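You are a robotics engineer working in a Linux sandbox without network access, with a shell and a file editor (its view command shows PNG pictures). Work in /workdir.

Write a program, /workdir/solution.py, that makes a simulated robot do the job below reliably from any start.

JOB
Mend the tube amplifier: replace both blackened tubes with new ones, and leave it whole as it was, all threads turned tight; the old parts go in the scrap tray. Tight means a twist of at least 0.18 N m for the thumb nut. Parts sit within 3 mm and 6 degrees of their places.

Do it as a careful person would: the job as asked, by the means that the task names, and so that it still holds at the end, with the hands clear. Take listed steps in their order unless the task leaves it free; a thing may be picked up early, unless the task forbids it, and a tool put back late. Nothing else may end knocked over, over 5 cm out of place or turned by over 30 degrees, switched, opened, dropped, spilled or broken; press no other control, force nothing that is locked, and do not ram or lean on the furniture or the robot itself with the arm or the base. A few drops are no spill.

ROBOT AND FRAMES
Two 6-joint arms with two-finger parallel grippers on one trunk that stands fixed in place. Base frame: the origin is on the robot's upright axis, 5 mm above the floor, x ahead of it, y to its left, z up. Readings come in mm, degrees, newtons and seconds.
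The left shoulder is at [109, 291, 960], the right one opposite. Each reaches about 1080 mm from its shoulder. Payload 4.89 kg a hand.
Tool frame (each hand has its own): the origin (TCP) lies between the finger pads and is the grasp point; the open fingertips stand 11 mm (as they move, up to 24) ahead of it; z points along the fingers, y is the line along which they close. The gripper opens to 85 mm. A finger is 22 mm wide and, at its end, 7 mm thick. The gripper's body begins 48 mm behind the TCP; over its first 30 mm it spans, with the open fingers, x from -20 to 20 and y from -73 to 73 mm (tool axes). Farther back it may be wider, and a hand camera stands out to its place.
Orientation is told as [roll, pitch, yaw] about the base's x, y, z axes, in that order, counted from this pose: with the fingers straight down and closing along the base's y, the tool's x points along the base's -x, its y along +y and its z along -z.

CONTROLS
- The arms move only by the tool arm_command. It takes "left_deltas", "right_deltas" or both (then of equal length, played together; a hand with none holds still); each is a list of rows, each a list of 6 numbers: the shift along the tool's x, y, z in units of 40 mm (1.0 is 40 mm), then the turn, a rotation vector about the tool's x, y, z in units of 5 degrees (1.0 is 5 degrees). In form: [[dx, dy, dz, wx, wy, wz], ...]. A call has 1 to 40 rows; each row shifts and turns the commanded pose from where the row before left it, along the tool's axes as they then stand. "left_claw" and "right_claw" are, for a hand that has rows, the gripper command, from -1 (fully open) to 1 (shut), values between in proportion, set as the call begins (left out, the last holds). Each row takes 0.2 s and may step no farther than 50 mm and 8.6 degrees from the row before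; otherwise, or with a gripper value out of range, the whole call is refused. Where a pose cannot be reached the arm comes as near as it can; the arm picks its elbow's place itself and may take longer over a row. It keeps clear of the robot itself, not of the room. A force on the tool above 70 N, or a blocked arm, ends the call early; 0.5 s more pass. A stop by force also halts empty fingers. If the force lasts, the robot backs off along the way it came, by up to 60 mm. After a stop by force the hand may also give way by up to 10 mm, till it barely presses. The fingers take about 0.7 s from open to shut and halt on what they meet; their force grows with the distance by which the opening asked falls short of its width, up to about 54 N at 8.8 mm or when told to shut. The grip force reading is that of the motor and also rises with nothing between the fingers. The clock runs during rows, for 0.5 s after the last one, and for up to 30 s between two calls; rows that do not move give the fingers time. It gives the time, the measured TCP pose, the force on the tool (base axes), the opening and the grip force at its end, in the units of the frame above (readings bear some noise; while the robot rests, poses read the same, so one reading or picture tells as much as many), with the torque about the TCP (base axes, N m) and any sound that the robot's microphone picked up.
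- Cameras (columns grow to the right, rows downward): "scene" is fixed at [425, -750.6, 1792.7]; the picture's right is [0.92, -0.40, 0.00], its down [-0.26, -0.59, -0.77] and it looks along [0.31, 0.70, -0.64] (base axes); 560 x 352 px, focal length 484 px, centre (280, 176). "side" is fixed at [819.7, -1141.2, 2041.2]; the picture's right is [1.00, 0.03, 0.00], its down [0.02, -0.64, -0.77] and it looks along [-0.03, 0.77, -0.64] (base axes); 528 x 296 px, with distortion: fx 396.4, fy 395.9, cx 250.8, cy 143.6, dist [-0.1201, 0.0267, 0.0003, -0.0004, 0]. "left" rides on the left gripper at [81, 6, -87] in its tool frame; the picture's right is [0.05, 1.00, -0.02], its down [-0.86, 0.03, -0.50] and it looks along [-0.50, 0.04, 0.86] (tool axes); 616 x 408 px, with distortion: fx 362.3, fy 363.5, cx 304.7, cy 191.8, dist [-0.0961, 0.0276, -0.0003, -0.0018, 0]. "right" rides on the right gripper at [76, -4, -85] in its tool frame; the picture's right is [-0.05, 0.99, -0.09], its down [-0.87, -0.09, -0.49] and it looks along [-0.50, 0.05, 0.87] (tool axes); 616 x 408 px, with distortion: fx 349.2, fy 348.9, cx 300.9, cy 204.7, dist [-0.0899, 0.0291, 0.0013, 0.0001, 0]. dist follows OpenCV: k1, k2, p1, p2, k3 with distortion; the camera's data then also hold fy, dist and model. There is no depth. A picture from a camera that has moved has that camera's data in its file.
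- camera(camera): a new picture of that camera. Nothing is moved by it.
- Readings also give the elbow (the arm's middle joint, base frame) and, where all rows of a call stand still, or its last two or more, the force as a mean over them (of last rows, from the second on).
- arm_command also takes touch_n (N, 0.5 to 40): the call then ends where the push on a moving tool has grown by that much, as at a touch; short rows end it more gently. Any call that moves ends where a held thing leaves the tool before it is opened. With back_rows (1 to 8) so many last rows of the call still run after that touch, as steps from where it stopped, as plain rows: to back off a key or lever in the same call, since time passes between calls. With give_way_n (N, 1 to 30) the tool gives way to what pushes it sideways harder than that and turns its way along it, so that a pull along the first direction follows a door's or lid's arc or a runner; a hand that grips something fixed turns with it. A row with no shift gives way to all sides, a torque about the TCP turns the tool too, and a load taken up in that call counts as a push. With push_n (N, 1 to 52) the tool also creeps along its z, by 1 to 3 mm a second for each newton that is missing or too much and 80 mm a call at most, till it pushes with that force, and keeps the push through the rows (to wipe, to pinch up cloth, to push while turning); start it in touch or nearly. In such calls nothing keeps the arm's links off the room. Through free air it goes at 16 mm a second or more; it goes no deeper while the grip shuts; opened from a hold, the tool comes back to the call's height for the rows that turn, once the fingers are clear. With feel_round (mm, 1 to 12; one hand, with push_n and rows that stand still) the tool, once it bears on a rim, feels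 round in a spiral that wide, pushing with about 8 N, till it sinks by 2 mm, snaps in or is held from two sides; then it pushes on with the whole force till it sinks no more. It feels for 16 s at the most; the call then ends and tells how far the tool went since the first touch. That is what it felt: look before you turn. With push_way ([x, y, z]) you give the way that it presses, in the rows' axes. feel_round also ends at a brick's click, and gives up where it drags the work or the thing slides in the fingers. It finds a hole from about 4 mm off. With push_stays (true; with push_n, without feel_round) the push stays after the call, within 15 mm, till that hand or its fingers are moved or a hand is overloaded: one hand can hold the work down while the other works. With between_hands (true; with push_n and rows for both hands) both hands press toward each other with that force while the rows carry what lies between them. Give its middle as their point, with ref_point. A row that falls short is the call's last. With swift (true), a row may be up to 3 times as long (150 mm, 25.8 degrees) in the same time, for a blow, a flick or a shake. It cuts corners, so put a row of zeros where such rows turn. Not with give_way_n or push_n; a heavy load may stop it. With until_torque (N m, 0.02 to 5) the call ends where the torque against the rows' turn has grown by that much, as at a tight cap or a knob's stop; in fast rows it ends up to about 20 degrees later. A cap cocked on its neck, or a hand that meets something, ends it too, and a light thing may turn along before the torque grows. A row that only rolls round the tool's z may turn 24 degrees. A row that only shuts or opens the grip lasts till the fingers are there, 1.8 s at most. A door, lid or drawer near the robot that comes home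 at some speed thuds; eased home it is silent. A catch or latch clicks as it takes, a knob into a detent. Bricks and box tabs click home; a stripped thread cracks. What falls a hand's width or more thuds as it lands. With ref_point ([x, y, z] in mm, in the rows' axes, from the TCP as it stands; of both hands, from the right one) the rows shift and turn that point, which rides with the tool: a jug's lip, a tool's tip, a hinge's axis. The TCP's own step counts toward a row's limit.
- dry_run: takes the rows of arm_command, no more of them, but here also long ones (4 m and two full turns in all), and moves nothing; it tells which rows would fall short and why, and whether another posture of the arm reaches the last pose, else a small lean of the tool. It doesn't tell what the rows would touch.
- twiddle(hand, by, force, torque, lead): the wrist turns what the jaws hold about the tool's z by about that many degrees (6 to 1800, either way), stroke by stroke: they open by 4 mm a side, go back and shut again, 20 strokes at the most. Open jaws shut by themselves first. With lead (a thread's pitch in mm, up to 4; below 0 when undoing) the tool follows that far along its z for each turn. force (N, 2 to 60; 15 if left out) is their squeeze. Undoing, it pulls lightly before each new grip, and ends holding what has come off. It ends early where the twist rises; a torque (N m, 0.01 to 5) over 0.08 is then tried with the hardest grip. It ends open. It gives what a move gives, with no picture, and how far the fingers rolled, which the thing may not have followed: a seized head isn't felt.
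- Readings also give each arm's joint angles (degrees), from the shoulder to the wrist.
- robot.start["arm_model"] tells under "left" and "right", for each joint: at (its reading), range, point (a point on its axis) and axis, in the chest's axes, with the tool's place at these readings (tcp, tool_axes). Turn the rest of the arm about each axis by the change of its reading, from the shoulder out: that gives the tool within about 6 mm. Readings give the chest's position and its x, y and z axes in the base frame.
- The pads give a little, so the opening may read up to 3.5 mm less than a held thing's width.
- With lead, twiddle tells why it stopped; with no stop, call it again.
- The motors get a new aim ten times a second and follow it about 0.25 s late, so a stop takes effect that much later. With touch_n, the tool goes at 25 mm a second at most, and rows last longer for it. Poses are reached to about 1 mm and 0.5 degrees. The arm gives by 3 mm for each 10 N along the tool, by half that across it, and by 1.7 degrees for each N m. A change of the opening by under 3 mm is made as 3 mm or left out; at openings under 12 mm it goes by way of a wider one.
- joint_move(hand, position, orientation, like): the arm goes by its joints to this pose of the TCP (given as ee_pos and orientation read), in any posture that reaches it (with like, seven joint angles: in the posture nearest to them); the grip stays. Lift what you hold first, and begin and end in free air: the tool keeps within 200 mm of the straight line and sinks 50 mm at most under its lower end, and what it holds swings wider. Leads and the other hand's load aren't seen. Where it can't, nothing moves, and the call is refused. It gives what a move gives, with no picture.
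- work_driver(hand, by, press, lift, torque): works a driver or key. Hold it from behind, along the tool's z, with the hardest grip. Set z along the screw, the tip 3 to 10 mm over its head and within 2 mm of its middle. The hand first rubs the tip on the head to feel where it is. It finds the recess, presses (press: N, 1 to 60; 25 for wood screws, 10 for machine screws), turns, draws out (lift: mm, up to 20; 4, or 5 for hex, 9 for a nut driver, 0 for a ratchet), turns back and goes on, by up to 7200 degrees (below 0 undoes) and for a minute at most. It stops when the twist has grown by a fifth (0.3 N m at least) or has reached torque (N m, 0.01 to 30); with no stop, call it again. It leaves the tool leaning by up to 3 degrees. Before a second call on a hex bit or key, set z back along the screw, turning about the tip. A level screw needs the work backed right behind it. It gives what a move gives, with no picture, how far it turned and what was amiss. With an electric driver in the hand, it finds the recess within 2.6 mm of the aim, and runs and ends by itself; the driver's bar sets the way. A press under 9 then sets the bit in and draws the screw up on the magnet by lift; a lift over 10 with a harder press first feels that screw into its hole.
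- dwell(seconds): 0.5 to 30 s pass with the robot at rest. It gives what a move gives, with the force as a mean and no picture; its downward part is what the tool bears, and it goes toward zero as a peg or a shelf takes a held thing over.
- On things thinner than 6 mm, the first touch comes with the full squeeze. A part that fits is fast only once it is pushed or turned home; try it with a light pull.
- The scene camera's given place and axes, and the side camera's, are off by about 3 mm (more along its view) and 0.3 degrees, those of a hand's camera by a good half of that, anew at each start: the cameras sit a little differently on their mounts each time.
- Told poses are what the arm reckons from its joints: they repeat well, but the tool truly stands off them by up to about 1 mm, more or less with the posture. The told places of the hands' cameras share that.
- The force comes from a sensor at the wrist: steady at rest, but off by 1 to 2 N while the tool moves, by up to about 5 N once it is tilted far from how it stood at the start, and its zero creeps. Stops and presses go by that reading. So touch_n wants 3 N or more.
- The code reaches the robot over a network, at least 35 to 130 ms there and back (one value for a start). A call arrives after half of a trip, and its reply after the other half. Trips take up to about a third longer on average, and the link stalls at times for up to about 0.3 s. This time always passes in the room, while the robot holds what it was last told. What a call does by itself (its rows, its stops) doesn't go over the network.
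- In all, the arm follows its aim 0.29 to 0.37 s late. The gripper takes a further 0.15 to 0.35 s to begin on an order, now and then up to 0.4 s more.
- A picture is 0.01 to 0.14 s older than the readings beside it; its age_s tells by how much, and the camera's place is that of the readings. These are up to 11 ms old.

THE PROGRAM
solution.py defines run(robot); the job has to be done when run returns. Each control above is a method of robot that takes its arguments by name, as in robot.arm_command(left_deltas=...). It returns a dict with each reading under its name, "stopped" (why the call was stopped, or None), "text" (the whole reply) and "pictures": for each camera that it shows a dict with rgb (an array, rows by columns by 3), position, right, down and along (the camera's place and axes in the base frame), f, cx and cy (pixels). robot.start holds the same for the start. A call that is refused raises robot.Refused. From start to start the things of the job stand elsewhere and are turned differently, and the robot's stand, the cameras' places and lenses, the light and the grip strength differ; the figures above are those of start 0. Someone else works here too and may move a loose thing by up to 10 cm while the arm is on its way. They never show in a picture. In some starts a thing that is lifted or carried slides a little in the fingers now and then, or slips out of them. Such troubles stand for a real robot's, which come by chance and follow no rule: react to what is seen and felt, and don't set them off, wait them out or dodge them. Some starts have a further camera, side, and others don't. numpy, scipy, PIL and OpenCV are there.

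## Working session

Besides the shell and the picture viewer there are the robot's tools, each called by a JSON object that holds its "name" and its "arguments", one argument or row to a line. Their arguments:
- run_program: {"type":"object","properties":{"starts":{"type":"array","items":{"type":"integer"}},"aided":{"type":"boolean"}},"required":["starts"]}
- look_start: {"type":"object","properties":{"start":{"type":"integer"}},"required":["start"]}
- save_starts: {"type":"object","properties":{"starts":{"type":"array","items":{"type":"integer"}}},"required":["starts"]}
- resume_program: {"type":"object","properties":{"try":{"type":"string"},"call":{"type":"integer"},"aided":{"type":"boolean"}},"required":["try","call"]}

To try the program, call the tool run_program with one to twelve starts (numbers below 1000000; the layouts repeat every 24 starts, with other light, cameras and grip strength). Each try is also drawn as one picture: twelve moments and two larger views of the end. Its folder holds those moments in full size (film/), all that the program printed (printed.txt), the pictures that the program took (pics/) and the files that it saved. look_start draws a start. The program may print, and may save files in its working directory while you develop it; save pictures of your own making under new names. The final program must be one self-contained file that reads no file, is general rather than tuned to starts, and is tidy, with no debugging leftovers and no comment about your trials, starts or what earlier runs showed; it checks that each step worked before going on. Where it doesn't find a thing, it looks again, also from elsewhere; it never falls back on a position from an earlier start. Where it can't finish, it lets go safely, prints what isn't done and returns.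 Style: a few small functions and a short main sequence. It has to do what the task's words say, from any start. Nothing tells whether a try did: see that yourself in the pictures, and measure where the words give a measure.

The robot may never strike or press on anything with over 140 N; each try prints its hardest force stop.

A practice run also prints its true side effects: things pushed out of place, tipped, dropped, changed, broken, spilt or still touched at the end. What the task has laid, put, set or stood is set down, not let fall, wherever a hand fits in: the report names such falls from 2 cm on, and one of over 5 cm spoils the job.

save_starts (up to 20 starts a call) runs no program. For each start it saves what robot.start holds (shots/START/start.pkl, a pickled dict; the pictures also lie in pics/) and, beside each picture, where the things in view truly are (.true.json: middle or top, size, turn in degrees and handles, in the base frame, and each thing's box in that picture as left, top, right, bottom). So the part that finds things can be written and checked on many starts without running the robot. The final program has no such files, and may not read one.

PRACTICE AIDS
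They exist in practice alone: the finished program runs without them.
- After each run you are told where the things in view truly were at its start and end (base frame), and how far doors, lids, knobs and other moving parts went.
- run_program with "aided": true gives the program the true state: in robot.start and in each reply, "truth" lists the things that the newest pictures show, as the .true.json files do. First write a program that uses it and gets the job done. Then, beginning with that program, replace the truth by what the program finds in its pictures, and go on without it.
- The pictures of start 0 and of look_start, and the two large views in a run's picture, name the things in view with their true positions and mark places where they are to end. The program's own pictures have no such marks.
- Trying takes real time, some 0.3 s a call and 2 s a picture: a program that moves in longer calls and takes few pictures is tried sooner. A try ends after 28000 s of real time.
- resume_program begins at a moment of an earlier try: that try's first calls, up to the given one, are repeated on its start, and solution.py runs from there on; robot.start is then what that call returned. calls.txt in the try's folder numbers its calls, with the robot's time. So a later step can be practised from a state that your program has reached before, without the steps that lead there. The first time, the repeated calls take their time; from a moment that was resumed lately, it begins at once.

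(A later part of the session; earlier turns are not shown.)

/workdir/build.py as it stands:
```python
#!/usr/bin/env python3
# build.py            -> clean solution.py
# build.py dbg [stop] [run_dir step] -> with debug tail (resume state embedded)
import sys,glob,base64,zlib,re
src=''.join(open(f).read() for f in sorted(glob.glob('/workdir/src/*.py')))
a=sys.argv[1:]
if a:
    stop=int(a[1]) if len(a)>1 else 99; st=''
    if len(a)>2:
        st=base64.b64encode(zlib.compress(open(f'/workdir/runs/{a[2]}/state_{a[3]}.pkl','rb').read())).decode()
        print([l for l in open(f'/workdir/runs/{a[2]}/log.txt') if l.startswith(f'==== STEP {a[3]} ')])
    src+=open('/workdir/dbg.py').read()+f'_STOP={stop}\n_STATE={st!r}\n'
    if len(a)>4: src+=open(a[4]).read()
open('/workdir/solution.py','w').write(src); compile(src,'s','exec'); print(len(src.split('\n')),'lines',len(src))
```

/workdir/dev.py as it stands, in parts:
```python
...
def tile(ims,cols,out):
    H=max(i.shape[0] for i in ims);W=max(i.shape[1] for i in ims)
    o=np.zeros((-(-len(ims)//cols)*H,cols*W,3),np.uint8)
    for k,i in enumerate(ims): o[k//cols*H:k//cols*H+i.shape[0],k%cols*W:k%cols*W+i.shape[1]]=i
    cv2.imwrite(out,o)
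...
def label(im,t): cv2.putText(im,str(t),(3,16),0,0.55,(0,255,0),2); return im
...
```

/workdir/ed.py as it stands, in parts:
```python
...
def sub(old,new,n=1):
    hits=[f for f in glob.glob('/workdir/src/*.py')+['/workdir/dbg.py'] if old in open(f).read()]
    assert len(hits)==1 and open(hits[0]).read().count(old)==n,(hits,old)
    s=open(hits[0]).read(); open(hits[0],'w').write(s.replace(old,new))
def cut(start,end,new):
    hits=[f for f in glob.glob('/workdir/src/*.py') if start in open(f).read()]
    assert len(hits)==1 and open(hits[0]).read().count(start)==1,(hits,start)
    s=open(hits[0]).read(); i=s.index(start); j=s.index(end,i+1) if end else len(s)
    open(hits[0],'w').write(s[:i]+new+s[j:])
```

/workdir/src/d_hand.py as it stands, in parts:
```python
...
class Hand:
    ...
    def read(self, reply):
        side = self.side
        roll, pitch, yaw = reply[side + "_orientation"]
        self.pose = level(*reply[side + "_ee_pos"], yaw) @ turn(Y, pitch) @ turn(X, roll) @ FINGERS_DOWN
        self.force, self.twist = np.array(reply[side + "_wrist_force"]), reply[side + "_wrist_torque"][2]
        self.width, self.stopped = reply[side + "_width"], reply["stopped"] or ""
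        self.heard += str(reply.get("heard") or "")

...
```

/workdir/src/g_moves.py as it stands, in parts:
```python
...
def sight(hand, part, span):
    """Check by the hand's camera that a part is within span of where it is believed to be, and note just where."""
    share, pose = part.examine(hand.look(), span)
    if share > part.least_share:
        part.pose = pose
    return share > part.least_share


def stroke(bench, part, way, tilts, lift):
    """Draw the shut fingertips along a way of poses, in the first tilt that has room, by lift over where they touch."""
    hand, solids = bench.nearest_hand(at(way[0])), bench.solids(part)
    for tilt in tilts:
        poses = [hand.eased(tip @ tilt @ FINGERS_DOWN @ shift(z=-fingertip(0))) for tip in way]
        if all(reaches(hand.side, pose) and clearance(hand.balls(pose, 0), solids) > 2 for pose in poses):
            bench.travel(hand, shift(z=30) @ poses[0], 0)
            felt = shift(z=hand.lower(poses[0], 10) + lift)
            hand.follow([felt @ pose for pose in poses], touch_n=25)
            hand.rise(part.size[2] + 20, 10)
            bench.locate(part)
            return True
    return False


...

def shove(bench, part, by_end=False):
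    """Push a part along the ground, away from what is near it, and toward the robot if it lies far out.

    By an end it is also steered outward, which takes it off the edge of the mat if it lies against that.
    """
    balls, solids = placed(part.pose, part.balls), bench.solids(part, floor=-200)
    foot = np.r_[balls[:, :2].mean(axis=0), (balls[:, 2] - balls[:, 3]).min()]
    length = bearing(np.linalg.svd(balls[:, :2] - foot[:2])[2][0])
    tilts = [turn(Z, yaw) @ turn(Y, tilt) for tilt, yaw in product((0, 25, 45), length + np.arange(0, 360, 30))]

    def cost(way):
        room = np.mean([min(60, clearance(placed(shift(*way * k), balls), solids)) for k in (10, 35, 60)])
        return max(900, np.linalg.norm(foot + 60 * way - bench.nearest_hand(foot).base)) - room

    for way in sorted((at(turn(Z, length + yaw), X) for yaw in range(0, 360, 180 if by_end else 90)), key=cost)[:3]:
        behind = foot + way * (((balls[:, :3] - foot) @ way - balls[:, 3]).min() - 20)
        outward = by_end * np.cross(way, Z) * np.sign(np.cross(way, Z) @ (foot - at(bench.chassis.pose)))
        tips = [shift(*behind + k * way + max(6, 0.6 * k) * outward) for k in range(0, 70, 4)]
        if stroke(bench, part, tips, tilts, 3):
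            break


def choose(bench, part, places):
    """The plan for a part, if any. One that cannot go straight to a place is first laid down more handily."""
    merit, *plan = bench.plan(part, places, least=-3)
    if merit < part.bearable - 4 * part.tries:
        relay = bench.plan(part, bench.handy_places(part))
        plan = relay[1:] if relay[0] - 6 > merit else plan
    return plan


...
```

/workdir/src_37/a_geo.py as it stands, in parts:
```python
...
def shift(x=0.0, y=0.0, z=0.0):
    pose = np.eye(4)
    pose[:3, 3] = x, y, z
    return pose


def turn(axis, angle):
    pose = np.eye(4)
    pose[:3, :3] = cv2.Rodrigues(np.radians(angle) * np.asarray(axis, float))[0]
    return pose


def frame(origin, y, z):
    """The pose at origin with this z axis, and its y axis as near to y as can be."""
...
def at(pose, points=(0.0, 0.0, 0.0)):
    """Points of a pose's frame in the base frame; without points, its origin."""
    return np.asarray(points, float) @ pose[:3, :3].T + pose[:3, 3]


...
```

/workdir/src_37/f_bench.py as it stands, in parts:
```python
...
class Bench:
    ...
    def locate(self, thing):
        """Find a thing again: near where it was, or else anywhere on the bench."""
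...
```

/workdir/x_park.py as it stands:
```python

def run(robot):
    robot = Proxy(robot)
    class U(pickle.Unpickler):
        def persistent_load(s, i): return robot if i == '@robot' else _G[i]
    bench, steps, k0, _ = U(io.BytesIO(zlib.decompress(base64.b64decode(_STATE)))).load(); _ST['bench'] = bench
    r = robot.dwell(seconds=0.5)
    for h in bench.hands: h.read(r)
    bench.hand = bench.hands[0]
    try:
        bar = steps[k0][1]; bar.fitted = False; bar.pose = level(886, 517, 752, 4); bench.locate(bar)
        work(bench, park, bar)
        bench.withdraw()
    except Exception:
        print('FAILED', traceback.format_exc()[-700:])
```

```bash
cd /workdir && python - <<'E'
from ed import *
old=open('src_37/g_moves.py').read(); i=old.index('def shove('); j=old.index('def choose(')
cut('def shove(bench, part, by_end=False):','def choose(', old[i:j]+'''def scrape(bench, bar):
    """Sweep the bar outward with the fingertips on the ground, as it may lie against the edge of the mat."""
    bench.locate(bar)
    along = bar.pose[:3, 1] * np.sign(bar.pose[:3, 0] @ (at(bar.pose) - at(bench.chassis.pose)))
    way = [frame(at(bar.pose), along, Z) @ shift(x, 0, -4) for x in range(-30, 12, 2)]
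    stroke(bench, bar, way, [turn(Y, tilt) @ turn(Z, yaw) for tilt, yaw in product((6, 20, 35), (90, -90, 0, 180))], -1)


''')
sub('''        bench.locate(part)
        shove(bench, part, by_end=True)
''','''        scrape(bench, part)
''')
E
sed -i 's/bar.fitted = False;/bar.fitted = False; bar.fumbles = 2;/' x_park.py; ./build.py dbg 4 037_start132 3 x_park.py
```

```text
['==== STEP 3 park retainer bar call 145 t 339.8\n']
1702 lines 92969
```

{"name": "resume_program", "arguments": {
  "try": "037_start132",
  "call": 185,
  "aided": true
}}

```text
start 132: the program ran to its end; ended at 495 s after 29 calls; force stops 0; side effects: none; picture: runs/039_start132/film.png
truly, at the start (base frame, mm): tube cage middle [764.0, 325.0, 854.0], turned -89.0 degrees; red-based tube middle [890.0, 145.0, 764.0], turned -113.0 degrees; red-based tube middle [865.0, 46.0, 765.0], turned 95.0 degrees; thumb nut middle [763.0, 386.0, 914.0], turned 17.0 degrees; thumb nut middle [765.0, 264.0, 914.0], turned -89.0 degrees; blackened tube middle [764.0, 351.0, 846.0], turned -89.0 degrees; blackened tube middle [764.0, 298.0, 846.0], turned -89.0 degrees; scrap tray top [696.0, 122.0, 754.0], turned 68.0 degrees; amplifier chassis middle [757.0, 364.0, 834.0], turned -89.0 degrees
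truly, at the end (base frame, mm): tube retainer middle [915.0, 655.0, 746.0], turned -89.0 degrees; tube cage middle [734.0, 781.0, 794.0], turned -179.0 degrees; red-based tube middle [890.0, 145.0, 764.0], turned -113.0 degrees; red-based tube middle [865.0, 46.0, 765.0], turned 103.0 degrees; thumb nut middle [681.0, 601.0, 756.0], turned -30.0 degrees; thumb nut middle [753.0, 601.0, 756.0], turned -125.0 degrees; blackened tube middle [763.0, 351.0, 846.0], turned -89.0 degrees; blackened tube middle [764.0, 298.0, 846.0], turned -89.0 degrees; scrap tray top [696.0, 122.0, 754.0], turned 68.0 degrees
```

```bash
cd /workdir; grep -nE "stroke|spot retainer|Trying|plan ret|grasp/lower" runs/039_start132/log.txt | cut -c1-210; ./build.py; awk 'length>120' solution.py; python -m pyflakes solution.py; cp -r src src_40
```

```text
4:    spot retainer bar 1.00 [886.9 517.2 751.5] y4.3 z[ 0. -0.  1.] cpu2.5
8:    spot retainer bar 1.00 [886.7 517.2 751.4] y4.5 z[ 0.   -0.01  1.  ] cpu2.4
10:6 446.3 scrape/stroke/travel/travel l 13 W0.0  -> [859.5 515.3 801.6] [ 6.2  0.  94.5] F [0.4 0.2 0.1] T [-0.05, 0.05, 0.02] w 0.0 g 47.1  
11:7 449.0 park/scrape/stroke/lower l 18  {'touch_n': 4} -> [859.4 515.3 774. ] [ 6.2  0.  94.4] F [0.4 0.1 1.4] T [-0.03, 0.01, 0.02] w 0.0 g 46.1 stopped in row 11 (left hand): the force on the tool changed b
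12:8 454.2 work/park/scrape/stroke l 22  {'touch_n': 25} -> [899.2 518.2 773.8] [ 5.8 -0.3 95. ] F [-1.8 -0.3  3.5] T [0.01, 0.0, 0.02] w 0.0 g 47.6  
13:9 455.8 scrape/stroke/rise/move l 4   -> [899.3 518.2 802.6] [ 5.8 -0.2 94.9] F [ 0.3  0.2 -0.2] T [-0.04, 0.02, 0.0] w 0.0 g 46.5  
15:11 stroke/locate/view/look camera left
16:    spot retainer bar 1.00 [913.2 519.5 751.7] y6.0 z[ 0.   -0.01  1.  ] cpu2.5
18:    plan retainer bar -2.8 left slant 0 take [-0.1  0.6 80.5] put [ 0.   0.  66.8] at [914.  655.  759.6] y0.9 z[0. 0. 1.] cpu0.1
22:    plan retainer bar -2.9 left slant 0 take [-0.1  0.6 80.2] put [ 0.   0.  66.8] at [914.  655.  759.6] y0.9 z[0. 0. 1.] cpu0.1
24:15 470.8 park/take/grasp/lower l 25  {'touch_n': 4} -> [913.5 519.6 764.5] [ 0.1 -0.9 95.7] F [-0.5 -0.1  1.2] T [0.01, -0.05, 0.02] w 34.1 g 0.0 stopped in row 16 (left hand): the force on the tool changed 
1604 lines 76932
python3.13: No module named pyflakes
```

```bash
cd /workdir && ./build.py && grep -c "DEBUG" solution.py; diff -r src src_40
```

```text
1604 lines 76932
0
```

{"name": "run_program", "arguments": {
  "starts": [20,21,22,23,44,45,46,47,135,136,138,139]
}}

```text
start 20: the program ran to its end; ended at 1317 s after 729 calls; force stops 0; side effects: none; picture: runs/040_start20/film.png
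truly, at the start (base frame, mm): tube cage middle [849.0, 163.0, 846.0], turned -104.0 degrees; red-based tube middle [923.0, -61.0, 758.0], turned -82.0 degrees; red-based tube middle [824.0, -146.0, 757.0], turned -141.0 degrees; thumb nut middle [863.0, 219.0, 902.0], turned -104.0 degrees; thumb nut middle [835.0, 107.0, 902.0], turned -104.0 degrees; blackened tube middle [855.0, 188.0, 838.0], turned -104.0 degrees; blackened tube middle [843.0, 139.0, 838.0], turned -104.0 degrees; scrap tray top [736.0, 4.0, 751.0], turned 70.0 degrees
truly, at the end (base frame, mm): tube cage middle [850.0, 164.0, 846.0], turned -104.0 degrees; red-based tube middle [843.0, 139.0, 838.0], turned -43.0 degrees; red-based tube middle [856.0, 188.0, 838.0], turned -163.0 degrees; thumb nut middle [863.0, 220.0, 902.0], turned -101.0 degrees; thumb nut middle [836.0, 107.0, 902.0], turned -88.0 degrees; blackened tube middle [755.0, -3.0, 765.0], turned 173.0 degrees; blackened tube middle [714.0, 11.0, 765.0], turned 169.0 degrees; scrap tray top [737.0, 4.0, 751.0], turned 70.0 degrees; teal band t-shirt middle [699.0, -427.0, 770.0], its own corners (two of the hem, then the upper outer ends) [[620.0, -418.0, 740.0], [693.0, -422.0, 739.0], [730.0, -533.0, 739.0], [659.0, -342.0, 739.0]], the middle of its top edge [777.0, -465.0, 743.0], 20% lying open
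The amplifier is mended.

start 21: the simulator could not run this start; take another

start 22: the program ran to its end; ended at 1482 s after 753 calls; force stops 0; side effects: none; picture: runs/040_start22/film.png
truly, at the start (base frame, mm): tube cage middle [814.0, 100.0, 848.0], turned -84.0 degrees; red-based tube middle [847.0, -32.0, 764.0], turned 73.0 degrees; red-based tube middle [871.0, -132.0, 764.0], turned 149.0 degrees; thumb nut middle [808.0, 158.0, 905.0], turned 79.0 degrees; thumb nut middle [819.0, 43.0, 906.0], turned -18.0 degrees; blackened tube middle [811.0, 126.0, 841.0], turned -84.0 degrees; blackened tube middle [816.0, 75.0, 841.0], turned -84.0 degrees; scrap tray top [719.0, -93.0, 753.0], turned 100.0 degrees; scrap tray middle [719.0, -93.0, 764.0], turned 100.0 degrees; amplifier chassis middle [804.0, 137.0, 829.0], turned -84.0 degrees
truly, at the end (base frame, mm): tube retainer middle [814.0, 101.0, 889.0], turned -84.0 degrees; tube cage middle [815.0, 101.0, 848.0], turned -85.0 degrees; red-based tube middle [812.0, 125.0, 841.0], turned -161.0 degrees; red-based tube middle [817.0, 75.0, 841.0], turned 68.0 degrees; thumb nut middle [809.0, 158.0, 904.0], turned -101.0 degrees; thumb nut middle [820.0, 42.0, 904.0], turned 177.0 degrees; blackened tube middle [713.0, -78.0, 768.0], turned 98.0 degrees; blackened tube middle [724.0, -124.0, 768.0], turned 88.0 degrees; scrap tray top [715.0, -92.0, 753.0], turned 103.0 degrees
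Trying anew, as neither hand can get at the new tube
Trying anew, as neither hand can get at the new tube
Trying anew, as neither hand can get at the new tube
Trying anew, as the fingers have missed the retainer bar
The amplifier is mended.

start 23: the program ran to its end; ended at 1211 s after 638 calls; force stops 0; side effects: none; picture: runs/040_start23/film.png
truly, at the start (base frame, mm): tube cage middle [794.0, 223.0, 840.0], turned -93.0 degrees; red-based tube middle [975.0, 78.0, 746.0], turned -145.0 degrees; red-based tube middle [922.0, -34.0, 746.0], turned 4.0 degrees; thumb nut middle [797.0, 281.0, 898.0], turned -28.0 degrees; thumb nut middle [791.0, 164.0, 897.0], turned -93.0 degrees; blackened tube middle [795.0, 248.0, 833.0], turned -93.0 degrees; blackened tube middle [793.0, 197.0, 833.0], turned -93.0 degrees; scrap tray top [700.0, 49.0, 744.0], turned 175.0 degrees; scrap tray middle [700.0, 49.0, 754.0], turned 175.0 degrees
truly, at the end (base frame, mm): tube cage middle [794.0, 223.0, 840.0], turned -93.0 degrees; red-based tube middle [792.0, 197.0, 833.0], turned -149.0 degrees; red-based tube middle [795.0, 248.0, 833.0], turned 167.0 degrees; thumb nut middle [797.0, 281.0, 897.0], turned -111.0 degrees; thumb nut middle [790.0, 164.0, 897.0], turned 170.0 degrees; blackened tube middle [725.0, 47.0, 758.0], turned 6.0 degrees; blackened tube middle [681.0, 50.0, 758.0], turned -15.0 degrees; scrap tray top [701.0, 49.0, 744.0], turned 175.0 degrees
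The amplifier is mended.

start 44: the program ran to its end; ended at 723 s after 265 calls; force stops 0; side effects: none; picture: runs/040_start44/film.png
truly, at the start (base frame, mm): tube cage middle [849.0, 163.0, 846.0], turned -104.0 degrees; red-based tube middle [925.0, -46.0, 758.0], turned -60.0 degrees; red-based tube middle [826.0, -150.0, 757.0], turned -107.0 degrees; thumb nut middle [863.0, 219.0, 902.0], turned -104.0 degrees; thumb nut middle [835.0, 107.0, 902.0], turned -104.0 degrees; blackened tube middle [855.0, 188.0, 838.0], turned -104.0 degrees; blackened tube middle [843.0, 139.0, 838.0], turned -104.0 degrees; scrap tray top [736.0, 4.0, 751.0], turned 70.0 degrees; scrap tray middle [736.0, 4.0, 762.0], turned 70.0 degrees
truly, at the end (base frame, mm): tube cage middle [849.0, 163.0, 846.0], turned -104.0 degrees; red-based tube middle [925.0, -45.0, 758.0], turned -59.0 degrees; red-based tube middle [824.0, -150.0, 757.0], turned -143.0 degrees; thumb nut middle [856.0, 439.0, 753.0], turned 159.0 degrees; thumb nut middle [936.0, 397.0, 758.0], turned 23.0 degrees; blackened tube middle [855.0, 188.0, 838.0], turned -104.0 degrees; blackened tube middle [843.0, 138.0, 838.0], turned -104.0 degrees; scrap tray top [736.0, 4.0, 751.0], turned 70.0 degrees; teal band t-shirt middle [699.0, -427.0, 770.0], its own corners (two of the hem, then the upper outer ends) [[620.0, -418.0, 740.0], [693.0, -422.0, 739.0], [730.0, -533.0, 739.0], [659.0, -342.0, 739.0]], the middle of its top edge [777.0, -465.0, 743.0], 20% lying open
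Trying anew, as stopped in row 24 (left hand): the held thing left the tool; the commanded pose is now the measured one
Trying anew, as neither hand can get at the thumb nut
Trying anew, as neither hand can get at the thumb nut
Trying anew, as neither hand can get at the thumb nut
Trying anew, as neither hand can get at the thumb nut
Trying anew, as neither hand can get at the thumb nut
Trying anew, as neither hand can get at the thumb nut
Trying anew, as neither hand can get at the thumb nut
Trying anew, as neither hand can get at the thumb nut
Trying anew, as neither hand can get at the thumb nut
Trying anew, as neither hand can get at the thumb nut
Trying anew, as neither hand can get at the thumb nut
Giving up, as the thumb nut cannot be brought to its place. Not done: park the thumb nut, park the cage, park the retainer bar, unplug the blackened tube, scrap the blackened tube, unplug the blackened tube, scrap the blackened tube, mount the new tube, mount the new tube, mount the retainer bar, mount the cage, mount the thumb nut, mount the thumb nut.

start 45: the program ran to its end; ended at 1256 s after 622 calls; force stops 0; side effects: none; picture: runs/040_start45/film.png
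truly, at the start (base frame, mm): tube cage middle [800.0, 51.0, 849.0], turned -95.0 degrees; red-based tube middle [869.0, -192.0, 761.0], turned -61.0 degrees; red-based tube middle [726.0, -308.0, 756.0], turned 38.0 degrees; thumb nut middle [804.0, 109.0, 906.0], turned 75.0 degrees; thumb nut middle [795.0, -7.0, 907.0], turned 163.0 degrees; blackened tube middle [802.0, 76.0, 841.0], turned -95.0 degrees; blackened tube middle [798.0, 26.0, 841.0], turned -95.0 degrees; scrap tray top [686.0, -121.0, 753.0], turned 81.0 degrees; amplifier chassis middle [797.0, 89.0, 830.0], turned -95.0 degrees
truly, at the end (base frame, mm): tube retainer middle [800.0, 52.0, 890.0], turned -94.0 degrees; tube cage middle [802.0, 52.0, 849.0], turned -94.0 degrees; red-based tube middle [799.0, 26.0, 841.0], turned -99.0 degrees; red-based tube middle [803.0, 76.0, 841.0], turned 127.0 degrees; thumb nut middle [806.0, 109.0, 905.0], turned -17.0 degrees; thumb nut middle [796.0, -7.0, 905.0], turned 148.0 degrees; blackened tube middle [682.0, -139.0, 768.0], turned -95.0 degrees; blackened tube middle [688.0, -105.0, 768.0], turned -97.0 degrees; scrap tray top [687.0, -121.0, 753.0], turned 81.0 degrees; teal band t-shirt middle [629.0, -532.0, 773.0], its own corners (two of the hem, then the upper outer ends) [[551.0, -518.0, 742.0], [623.0, -526.0, 742.0], [653.0, -639.0, 742.0], [593.0, -444.0, 742.0]], the middle of its top edge [705.0, -573.0, 746.0], 20% lying open
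The amplifier is mended.

start 46: the program ran to its end; ended at 1615 s after 759 calls; force stops 0; side effects: none; picture: runs/040_start46/film.png
truly, at the start (base frame, mm): tube cage middle [814.0, 100.0, 848.0], turned -84.0 degrees; red-based tube middle [830.0, -27.0, 764.0], turned 84.0 degrees; red-based tube middle [875.0, -119.0, 764.0], turned 153.0 degrees; thumb nut middle [808.0, 158.0, 905.0], turned 79.0 degrees; thumb nut middle [819.0, 43.0, 906.0], turned -18.0 degrees; blackened tube middle [811.0, 126.0, 841.0], turned -84.0 degrees; blackened tube middle [816.0, 75.0, 841.0], turned -84.0 degrees; scrap tray top [719.0, -93.0, 753.0], turned 100.0 degrees; scrap tray middle [719.0, -93.0, 764.0], turned 100.0 degrees; teal band t-shirt middle [706.0, -495.0, 773.0], its own corners (two of the hem, then the upper outer ends) [[626.0, -491.0, 742.0], [699.0, -490.0, 742.0], [743.0, -599.0, 742.0], [660.0, -412.0, 742.0]], the middle of its top edge [786.0, -527.0, 746.0], 20% lying open
truly, at the end (base frame, mm): tube cage middle [806.0, 100.0, 848.0], turned -84.0 degrees; red-based tube middle [804.0, 124.0, 841.0], turned -126.0 degrees; red-based tube middle [808.0, 74.0, 841.0], turned 85.0 degrees; thumb nut middle [801.0, 156.0, 905.0], turned -73.0 degrees; thumb nut middle [811.0, 41.0, 905.0], turned -43.0 degrees; blackened tube middle [716.0, -74.0, 768.0], turned 98.0 degrees; blackened tube middle [723.0, -112.0, 768.0], turned -78.0 degrees; scrap tray top [719.0, -93.0, 753.0], turned 99.0 degrees
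Trying anew, as neither hand can get at the new tube
Trying anew, as neither hand can get at the new tube
Trying anew, as the tube does not find its socket
Trying anew, as stopped in row 5 (left hand): the held thing left the tool; the commanded pose is now the measured one
Trying anew, as the fingers have missed the retainer bar
The amplifier is mended.

start 47: the program ran to its end; ended at 1105 s after 574 calls; force stops 0; side effects: none; picture: runs/040_start47/film.png
truly, at the start (base frame, mm): tube cage middle [794.0, 223.0, 840.0], turned -93.0 degrees; red-based tube middle [987.0, 88.0, 746.0], turned 41.0 degrees; red-based tube middle [904.0, -34.0, 746.0], turned -4.0 degrees; thumb nut middle [797.0, 281.0, 898.0], turned -28.0 degrees; thumb nut middle [791.0, 164.0, 897.0], turned -93.0 degrees; blackened tube middle [795.0, 248.0, 833.0], turned -93.0 degrees; blackened tube middle [793.0, 197.0, 833.0], turned -93.0 degrees; scrap tray top [700.0, 49.0, 744.0], turned 175.0 degrees; scrap tray middle [700.0, 49.0, 754.0], turned 175.0 degrees
truly, at the end (base frame, mm): tube cage middle [794.0, 221.0, 840.0], turned -93.0 degrees; red-based tube middle [792.0, 197.0, 833.0], turned -77.0 degrees; red-based tube middle [795.0, 248.0, 833.0], turned -123.0 degrees; thumb nut middle [797.0, 281.0, 897.0], turned -7.0 degrees; thumb nut middle [790.0, 164.0, 897.0], turned -89.0 degrees; blackened tube middle [730.0, 45.0, 758.0], turned 166.0 degrees; blackened tube middle [680.0, 50.0, 758.0], turned -13.0 degrees; scrap tray top [700.0, 49.0, 744.0], turned 175.0 degrees
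Trying anew, as the fingers have missed the thumb nut
The amplifier is mended.

start 135: the program ran to its end; ended at 1286 s after 731 calls; force stops 0; side effects: none; picture: runs/040_start135/film.png
truly, at the start (base frame, mm): tube cage middle [888.0, 360.0, 859.0], turned -115.0 degrees; red-based tube middle [977.0, 254.0, 769.0], turned 163.0 degrees; red-based tube middle [921.0, 64.0, 769.0], turned 108.0 degrees; thumb nut middle [914.0, 416.0, 920.0], turned -174.0 degrees; thumb nut middle [861.0, 304.0, 919.0], turned -115.0 degrees; blackened tube middle [899.0, 384.0, 851.0], turned -115.0 degrees; blackened tube middle [876.0, 336.0, 851.0], turned -115.0 degrees; scrap tray top [765.0, 36.0, 755.0], turned 43.0 degrees
truly, at the end (base frame, mm): tube cage middle [888.0, 359.0, 859.0], turned -115.0 degrees; red-based tube middle [876.0, 335.0, 851.0], turned -116.0 degrees; red-based tube middle [899.0, 384.0, 851.0], turned -146.0 degrees; thumb nut middle [914.0, 415.0, 919.0], turned 161.0 degrees; thumb nut middle [861.0, 303.0, 919.0], turned -138.0 degrees; blackened tube middle [766.0, 29.0, 770.0], turned -51.0 degrees; blackened tube middle [791.0, 9.0, 769.0], turned -31.0 degrees; scrap tray top [765.0, 33.0, 755.0], turned 43.0 degrees
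The amplifier is mended.

start 136: the program ran to its end; ended at 1307 s after 650 calls; force stops 0; side effects: none; picture: runs/040_start136/film.png
truly, at the start (base frame, mm): tube cage middle [848.0, 155.0, 864.0], turned -93.0 degrees; red-based tube middle [875.0, 1.0, 774.0], turned 143.0 degrees; red-based tube middle [878.0, -95.0, 774.0], turned -115.0 degrees; thumb nut middle [851.0, 216.0, 924.0], turned -93.0 degrees; thumb nut middle [844.0, 93.0, 924.0], turned -93.0 degrees; blackened tube middle [849.0, 181.0, 856.0], turned -93.0 degrees; blackened tube middle [846.0, 128.0, 856.0], turned -93.0 degrees; scrap tray top [722.0, -39.0, 762.0], turned 51.0 degrees; scrap tray middle [722.0, -39.0, 773.0], turned 51.0 degrees; teal band t-shirt middle [680.0, -430.0, 781.0], its own corners (two of the hem, then the upper outer ends) [[601.0, -419.0, 751.0], [674.0, -425.0, 751.0], [709.0, -537.0, 751.0], [641.0, -344.0, 751.0]], the middle of its top edge [757.0, -469.0, 755.0], 20% lying open
truly, at the end (base frame, mm): tube retainer middle [848.0, 154.0, 907.0], turned -94.0 degrees; tube cage middle [848.0, 154.0, 864.0], turned -94.0 degrees; red-based tube middle [850.0, 181.0, 856.0], turned 157.0 degrees; red-based tube middle [847.0, 128.0, 856.0], turned -67.0 degrees; thumb nut middle [852.0, 216.0, 924.0], turned -137.0 degrees; thumb nut middle [845.0, 93.0, 924.0], turned -62.0 degrees; blackened tube middle [737.0, -19.0, 778.0], turned 55.0 degrees; blackened tube middle [710.0, -59.0, 778.0], turned 44.0 degrees; scrap tray top [723.0, -39.0, 762.0], turned 51.0 degrees; teal band t-shirt middle [680.0, -430.0, 781.0], its own corners (two of the hem, then the upper outer ends) [[601.0, -419.0, 751.0], [674.0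, -425.0, 751.0], [709.0, -537.0, 751.0], [641.0, -344.0, 751.0]], the middle of its top edge [757.0, -469.0, 755.0], 20% lying open
The amplifier is mended.

start 138: the program ran to its end; ended at 1907 s after 690 calls; force stops 0; side effects: wj cage on the floor; picture: runs/040_start138/film.png
truly, at the start (base frame, mm): tube cage middle [814.0, 118.0, 856.0], turned -110.0 degrees; red-based tube middle [931.0, -59.0, 767.0], turned -102.0 degrees; red-based tube middle [829.0, -193.0, 763.0], turned -151.0 degrees; thumb nut middle [833.0, 172.0, 912.0], turned -110.0 degrees; thumb nut middle [795.0, 63.0, 913.0], turned 144.0 degrees; blackened tube middle [822.0, 142.0, 849.0], turned -110.0 degrees; blackened tube middle [805.0, 94.0, 849.0], turned -110.0 degrees; scrap tray top [723.0, -29.0, 761.0], turned 83.0 degrees; scrap tray middle [723.0, -29.0, 771.0], turned 83.0 degrees
truly, at the end (base frame, mm): tube retainer middle [814.0, 118.0, 897.0], turned -110.0 degrees; tube cage middle [980.0, 1425.0, 35.0], turned -102.0 degrees; red-based tube middle [823.0, 142.0, 849.0], turned -172.0 degrees; red-based tube middle [806.0, 95.0, 849.0], turned -101.0 degrees; thumb nut middle [855.0, 411.0, 763.0], turned -160.0 degrees; thumb nut middle [933.0, 378.0, 763.0], turned 126.0 degrees; blackened tube middle [743.0, -27.0, 776.0], turned 177.0 degrees; blackened tube middle [697.0, -23.0, 776.0], turned -177.0 degrees; scrap tray top [722.0, -29.0, 761.0], turned 83.0 degrees; teal band t-shirt middle [673.0, -438.0, 781.0], its own corners (two of the hem, then the upper outer ends) [[595.0, -426.0, 750.0], [667.0, -433.0, 750.0], [701.0, -545.0, 750.0], [636.0, -352.0, 750.0]], the middle of its top edge [750.0, -478.0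, 754.0], 20% lying open
Trying anew, as stopped in row 4 (left hand): the held thing left the tool; the commanded pose is now the measured one
Trying anew, as neither hand can get at the cage
Trying anew, as neither hand can get at the cage
Trying anew, as neither hand can get at the cage
Trying anew, as neither hand can get at the cage
Trying anew, as neither hand can get at the cage
Trying anew, as neither hand can get at the cage
Trying anew, as neither hand can get at the cage
Trying anew, as neither hand can get at the cage
Trying anew, as neither hand can get at the cage
Trying anew, as neither hand can get at the cage
Trying anew, as neither hand can get at the cage
Giving up, as the cage cannot be brought to its place. Not done: mount the cage, mount the thumb nut, mount the thumb nut.

start 139: the program ran to its end; ended at 1270 s after 655 calls; force stops 0; side effects: none; picture: runs/040_start139/film.png
truly, at the start (base frame, mm): tube cage middle [739.0, 363.0, 842.0], turned -63.0 degrees; red-based tube middle [949.0, 263.0, 747.0], turned 104.0 degrees; red-based tube middle [849.0, 14.0, 748.0], turned 111.0 degrees; thumb nut middle [712.0, 415.0, 900.0], turned -63.0 degrees; thumb nut middle [766.0, 310.0, 901.0], turned 152.0 degrees; blackened tube middle [727.0, 385.0, 835.0], turned -63.0 degrees; blackened tube middle [750.0, 340.0, 835.0], turned -63.0 degrees; scrap tray top [733.0, 154.0, 745.0], turned 25.0 degrees; amplifier chassis middle [716.0, 394.0, 823.0], turned -63.0 degrees
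truly, at the end (base frame, mm): tube retainer middle [740.0, 363.0, 883.0], turned -62.0 degrees; tube cage middle [739.0, 364.0, 842.0], turned -64.0 degrees; red-based tube middle [728.0, 386.0, 835.0], turned 72.0 degrees; red-based tube middle [751.0, 340.0, 835.0], turned -58.0 degrees; thumb nut middle [713.0, 415.0, 900.0], turned 5.0 degrees; thumb nut middle [767.0, 311.0, 900.0], turned -59.0 degrees; blackened tube middle [748.0, 160.0, 760.0], turned 28.0 degrees; blackened tube middle [712.0, 145.0, 760.0], turned 15.0 degrees; scrap tray top [734.0, 154.0, 745.0], turned 25.0 degrees; amplifier chassis middle [717.0, 394.0, 823.0], turned -63.0 degrees
The amplifier is mended.
```

```bash
cd /workdir; ls runs/040_start138/pics | grep png | tail -70 | tr '\n' ' '; echo; ls runs/040_start44/pics | grep png | tail -50 | tr '\n' ' '; cat runs/040_start44/pics/$(ls runs/040_start44/pics | grep json | tail -1) | head -c 700; echo; sed -n 100,112p runs/040_start44/calls.txt; cat dev.py
```

```text
545_left.png 552_left.png 554_left.png 560_left.png 565_left.png 567_left.png 574_left.png 576_left.png 581_left.png 583_left.png 589_left.png 591_left.png 594_left.png 599_left.png 601_left.png 607_left.png 609_left.png 611_left.png 617_left.png 619_left.png 625_left.png 627_left.png 632_left.png 634_left.png 641_left.png 643_left.png 645_left.png 647_left.png 649_left.png 652_right.png 654_right.png 656_right.png 659_left.png 663_right.png 666_left.png 668_left.png 670_left.png 673_right.png 675_right.png 677_right.png 680_left.png 683_right.png 686_left.png 688_left.png 691_left.png 694_right.png 696_right.png 698_right.png 700_right.png 702_right.png 705_left.png 707_left.png 710_right.png 712_right.png 714_right.png 718_left.png 721_right.png 724_left.png 726_left.png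 728_left.png 731_right.png 733_right.png 735_right.png 738_left.png 741_right.png 744_left.png 746_left.png 749_left.png 752_right.png 754_right.png 
165_left.png 167_left.png 169_left.png 172_left.png 174_left.png 176_left.png 179_right.png 181_right.png 185_left.png 187_left.png 189_left.png 192_left.png 197_left.png 200_left.png 202_left.png 208_left.png 210_left.png 212_left.png 218_left.png 220_left.png 222_left.png 228_left.png 230_left.png 232_left.png 238_left.png 240_left.png 242_left.png 248_left.png 250_left.png 252_left.png 255_left.png 257_left.png 259_left.png 261_left.png 263_left.png 266_left.png 268_left.png 270_left.png 275_left.png 278_left.png 280_left.png 285_left.png 287_left.png 290_left.png 295_left.png 297_left.png 299_left.png 305_left.png 307_left.png 309_left.png {"position": [761.6, 276.9, 1182.6], "right": [0.2009, 0.9769, -0.0731], "down": [0.8897, -0.1506, 0.4311], "along": [0.41, -0.1516, -0.8994], "f": 411.5, "cx": 313.4, "cy": 203.4, "fy": 412.3, "dist": [-0.1235, 0.0453, 0.0002, 0.0005, 0], "model": "radial", "age_s": 0.04}
100 227.9 s arm_command
101 229.2 s arm_command
102 232.7 s arm_command
103 234.2 s arm_command
104 235.6 s arm_command
105 239.1 s arm_command
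106 240.6 s arm_command
107 244.1 s arm_command
108 245.8 s arm_command
109 247.1 s arm_command
110 250.6 s arm_command
111 252.1 s arm_command
112 256.5 s arm_command
import glob,pickle,json,os,sys
for f in sorted(glob.glob('/workdir/src/[a-y]_*.py')): exec(compile(open(f).read(),f,'exec'))
np.set_printoptions(precision=2,suppress=True,linewidth=170)
def ld(f): return pickle.load(open(f,'rb'))
def shots(): return sorted(map(int,os.listdir('/workdir/shots')))
def canvas(pic,k=2): return cv2.resize(np.clip(pic.rgb,0,255).astype(np.uint8)[:,:,::-1],None,fx=k,fy=k,interpolation=cv2.INTER_CUBIC)
def dots(im,pic,pts,col=(0,255,0),k=2,r=1):
    for u in pic.pixels(np.reshape(pts,(-1,3))):
        if np.abs(u).max()<5000: cv2.circle(im,(int((u[0]+.5)*k*16-8),int((u[1]+.5)*k*16-8)),int(r*16),col,-1,cv2.LINE_AA,4)
def tile(ims,cols,out):
    H=max(i.shape[0] for i in ims);W=max(i.shape[1] for i in ims)
    o=np.zeros((-(-len(ims)//cols)*H,cols*W,3),np.uint8)
    for k,i in enumerate(ims): o[k//cols*H:k//cols*H+i.shape[0],k%cols*W:k%cols*W+i.shape[1]]=i
    cv2.imwrite(out,o)
def tri(obs):
    r=least_squares(lambda p:np.concatenate([pic.pixels(p)-u for pic,u in obs]),[850,250,830.]); return r.x,np.abs(r.fun).max()
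def surveys(): return {int(f.split('start')[1].split('/')[0]):ld(f) for f in sorted(glob.glob('/workdir/runs/*/survey.pkl'),key=lambda f:int(f.split('start')[1].split('/')[0]))}
def label(im,t): cv2.putText(im,str(t),(3,16),0,0.55,(0,255,0),2); return im
class Fake:
    def __init__(s,start): s.start=start
    def camera(s,camera): return {'pictures':{camera:s.shot}}
def hands(s):
    r=Fake(ld(f'/workdir/shots/{s}/start.pkl')); return {k:Hand(r,k) for k in ('left','right')}
def seen(H,shot,width=85.3):
    h=H[shot.get('side','left')]; h.robot.shot=shot; h.width=shot.get('width',width); return h.look()
def canvas(pic,k=2): return cv2.resize(np.clip(np.nan_to_num(pic.rgb,nan=90),0,255).astype(np.uint8)[:,:,::-1],None,fx=k,fy=k,interpolation=cv2.INTER_CUBIC if k>1 else cv2.INTER_AREA)
def drawn(pic,part,pose,half=60,size=240,text=''):
    k=size/(2*half/pic.pitch(at(pose))); im=canvas(pic,k)
    o=at(pose,part.outline(at(inv(pose),at(pic.pose)))); dots(im,pic,o.mean(1),k=k)
    return label(cv2.getRectSubPix(im,(size,size),tuple(map(float,pic.pixels(o.mean((0,1)))*k))),text)
class _U(pickle.Unpickler):
    def persistent_load(s,i): return None if i=='@robot' else globals().get(i)
def uld(f): return _U(open(f,'rb')).load()
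def shot_of(f):
    d=json.load(open(f[:-4]+'.json')); d['rgb']=cv2.imread(f)[:,:,::-1].copy(); return d
def looks(run):
    """call number -> (file of picture, file of state)"""
    r=glob.glob(f'/workdir/runs/{run}')[0]; L=sorted(glob.glob(r+'/look_*.pkl'),key=lambda f:int(f.split('_')[-1][:-4]))
    P=sorted([f for f in glob.glob(r+'/pics/*.png') if f.endswith(('left.png','right.png'))],key=lambda f:int(os.path.basename(f).split('_')[0]))
    return {int(l.split('_')[-1][:-4]):(p,l) for p,l in zip(P[::-1],L[::-1])}
def look(run,n,blot=True):
    p,l=looks(run)[n]; st=uld(l); pic=Picture(shot_of(p)); pic.pose=st['pose']@st['mount']
    if blot: pic.blot(placed(st['pose'],finger_balls(st['width'])))
    return pic,st
```

View /workdir/runs/040_start138/film.png

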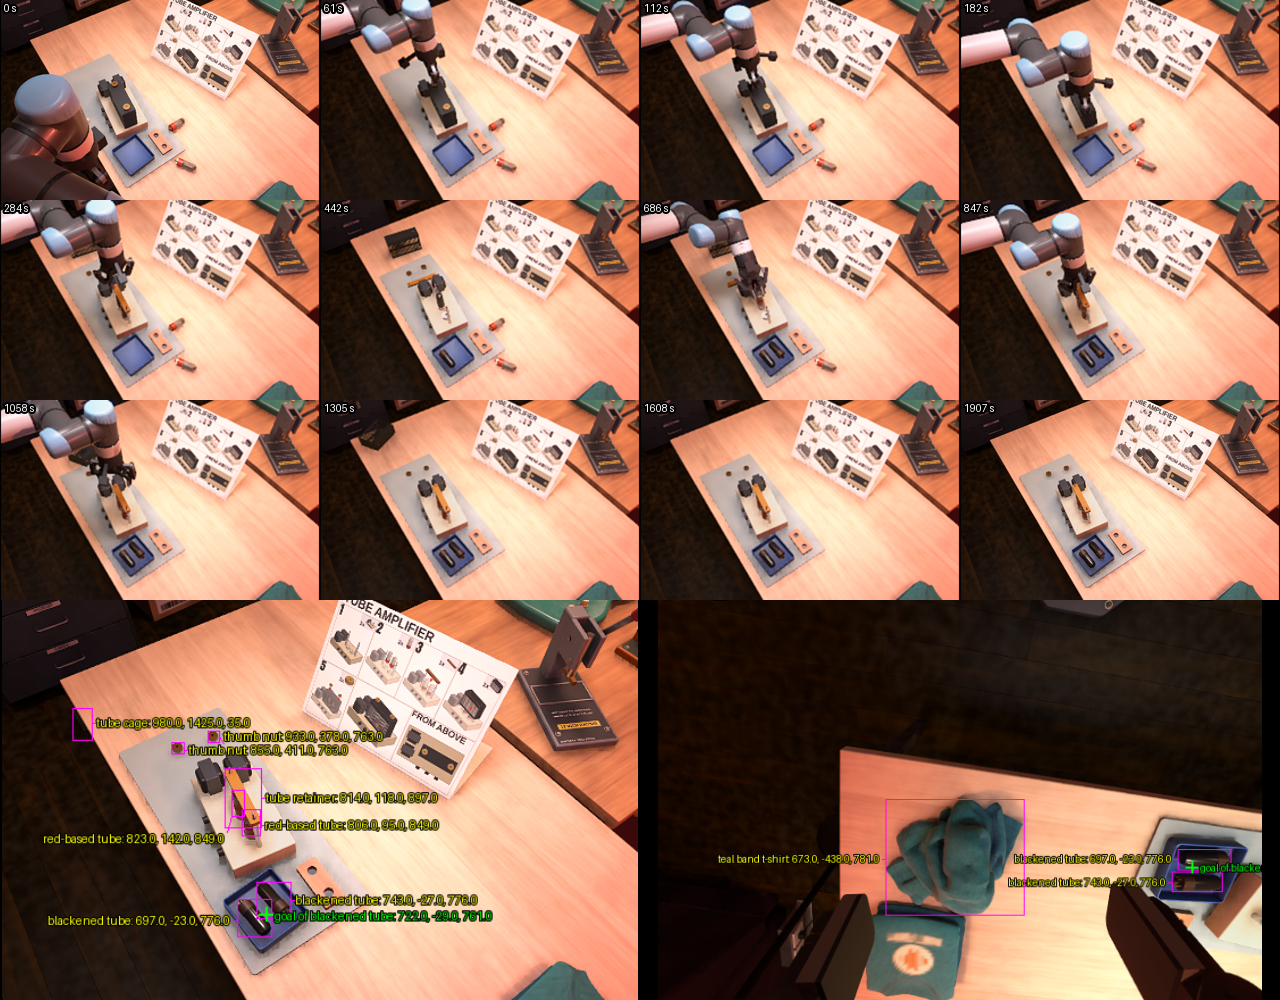

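```bash
cd /workdir && cat > vp.py <<'E'
import sys; from dev import *
run,k,cols=sys.argv[1],float(sys.argv[2]),int(sys.argv[3]); ims=[]
for n in sys.argv[4:]:
    f=glob.glob(f'runs/{run}/pics/{int(n):03d}_*.png')[0]
    ims.append(label(cv2.resize(cv2.imread(f),None,fx=k,fy=k,interpolation=cv2.INTER_AREA),n))
tile(ims,cols,'v/a.png')
E
python vp.py 040_start138 0.5 4 537 539 543 545 552 554 560 565 567 574 576 581 583 589 591 594 599 601 607 617 625 632 634 641 2>&1 | tail -1;  ls runs/040_start138/pics | grep png | tail -82 | head -13 | tr '\n' ' '; awk '$2>1020 && $2<1200' runs/040_start138/calls.txt | sed 's/ s arm_command/a/; s/ s camera/C/' | tr '\n' ';'
```

```text
IndexError: list index out of range
502_left.png 504_left.png 506_left.png 512_left.png 514_left.png 520_left.png 522_left.png 527_left.png 530_left.png 536_left.png 538_left.png 543_left.png 545_left.png 427 1024.4a;428 1028.8a;429 1028.9C;430 1038.2a;431 1038.3C;432 1045.1a;433 1046.7a;434 1050.4a;435 1054.4a;436 1054.5C;437 1058.3a;438 1058.4C;439 1063.6a;440 1067.2a;441 1071.0a;442 1074.5a;443 1079.3a;444 1079.5C;445 1089.1a;446 1089.2C;447 1098.8a;448 1098.9C;449 1108.0a;450 1108.2C;451 1115.4a;452 1117.1a;453 1120.8a;454 1125.0a;455 1125.1C;456 1128.9a;457 1129.0C;458 1134.6a;459 1137.9a;460 1141.6a;461 1145.2a;462 1147.1a;463 1147.2C;464 1154.1a;465 1154.2C;466 1161.5a;467 1163.0a;468 1167.0a;469 1170.9a;470 1171.0C;471 1174.8a;472 1174.9C;473 1180.7a;474 1184.0a;475 1187.7a;476 1191.2a;477 1193.2a;478 1193.3C;
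```

```bash
cd /workdir && L=$(ls runs/040_start138/pics | grep png | tail -90 | head -36 | cut -d_ -f1); python vp.py 040_start138 0.36 6 $L
```

```text
(no output)
```

View /workdir/v/a.png

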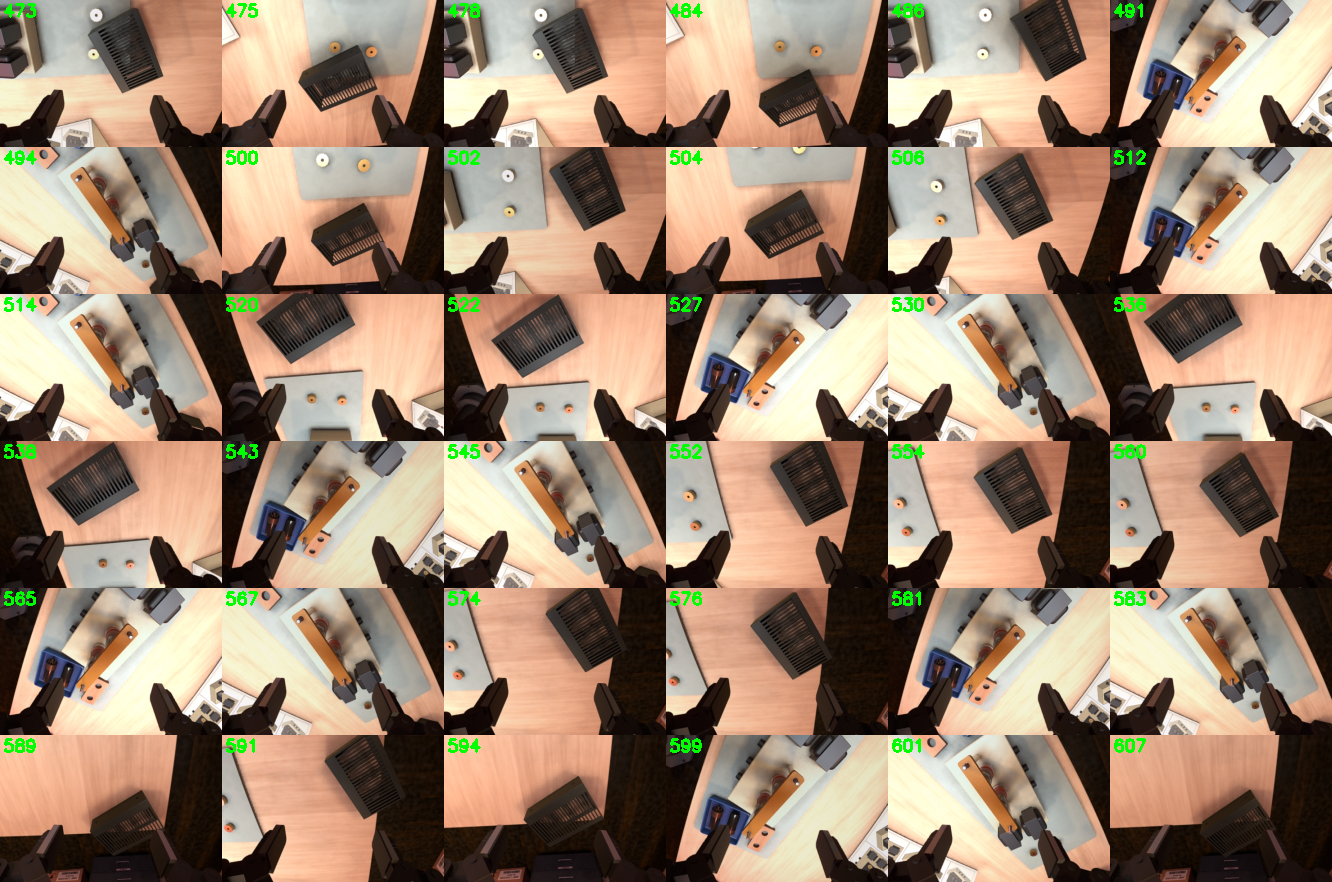

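```bash
cd /workdir; cat x_cage.py; python vp.py 040_start44 0.5 4 192 197 200 202 208 218 238 309
```

```text
def run(robot):
    robot = Proxy(robot)
    start = dict(robot.dwell(seconds=0.5)); start['pictures'] = {s: robot.camera(camera=s)['pictures'][s] for s in ('left', 'right')}
    robot.start = start
    try:
        bench = _ST['bench'] = Bench(robot); s = 122 / 120.4
        pose = level(760, 245, 907.3 - CAGE_TOP * s, 2)
        bench.chassis, bench.middle = Chassis(s, pose), at(pose, (MAT - 4) * s * Z)
        for y in (-SOCKET_Y, SOCKET_Y): bench.fitted(NewTube, y, SOCKET_TOP + Tube.BASE)
        bench.fitted(Bar, 0, BAR_TOP)
        cage = bench.fitted(Cage, 0, CAGE_TOP); cage.fitted = False; cage.pose = level(775, 680, 900, 80)
        for y, p in ((STUD_Y, (675, 557)), (-STUD_Y, (748, 539))):
            n = bench.fitted(Nut, y, CAGE_TOP + Nut.SIZE[2]); n.fitted = False; n.pose = level(*p, 763.5)
        bench.locate(cage)
        work(bench, mount, cage)
        bench.withdraw()
    except Exception:
        print('FAILED', traceback.format_exc()[-700:])
```

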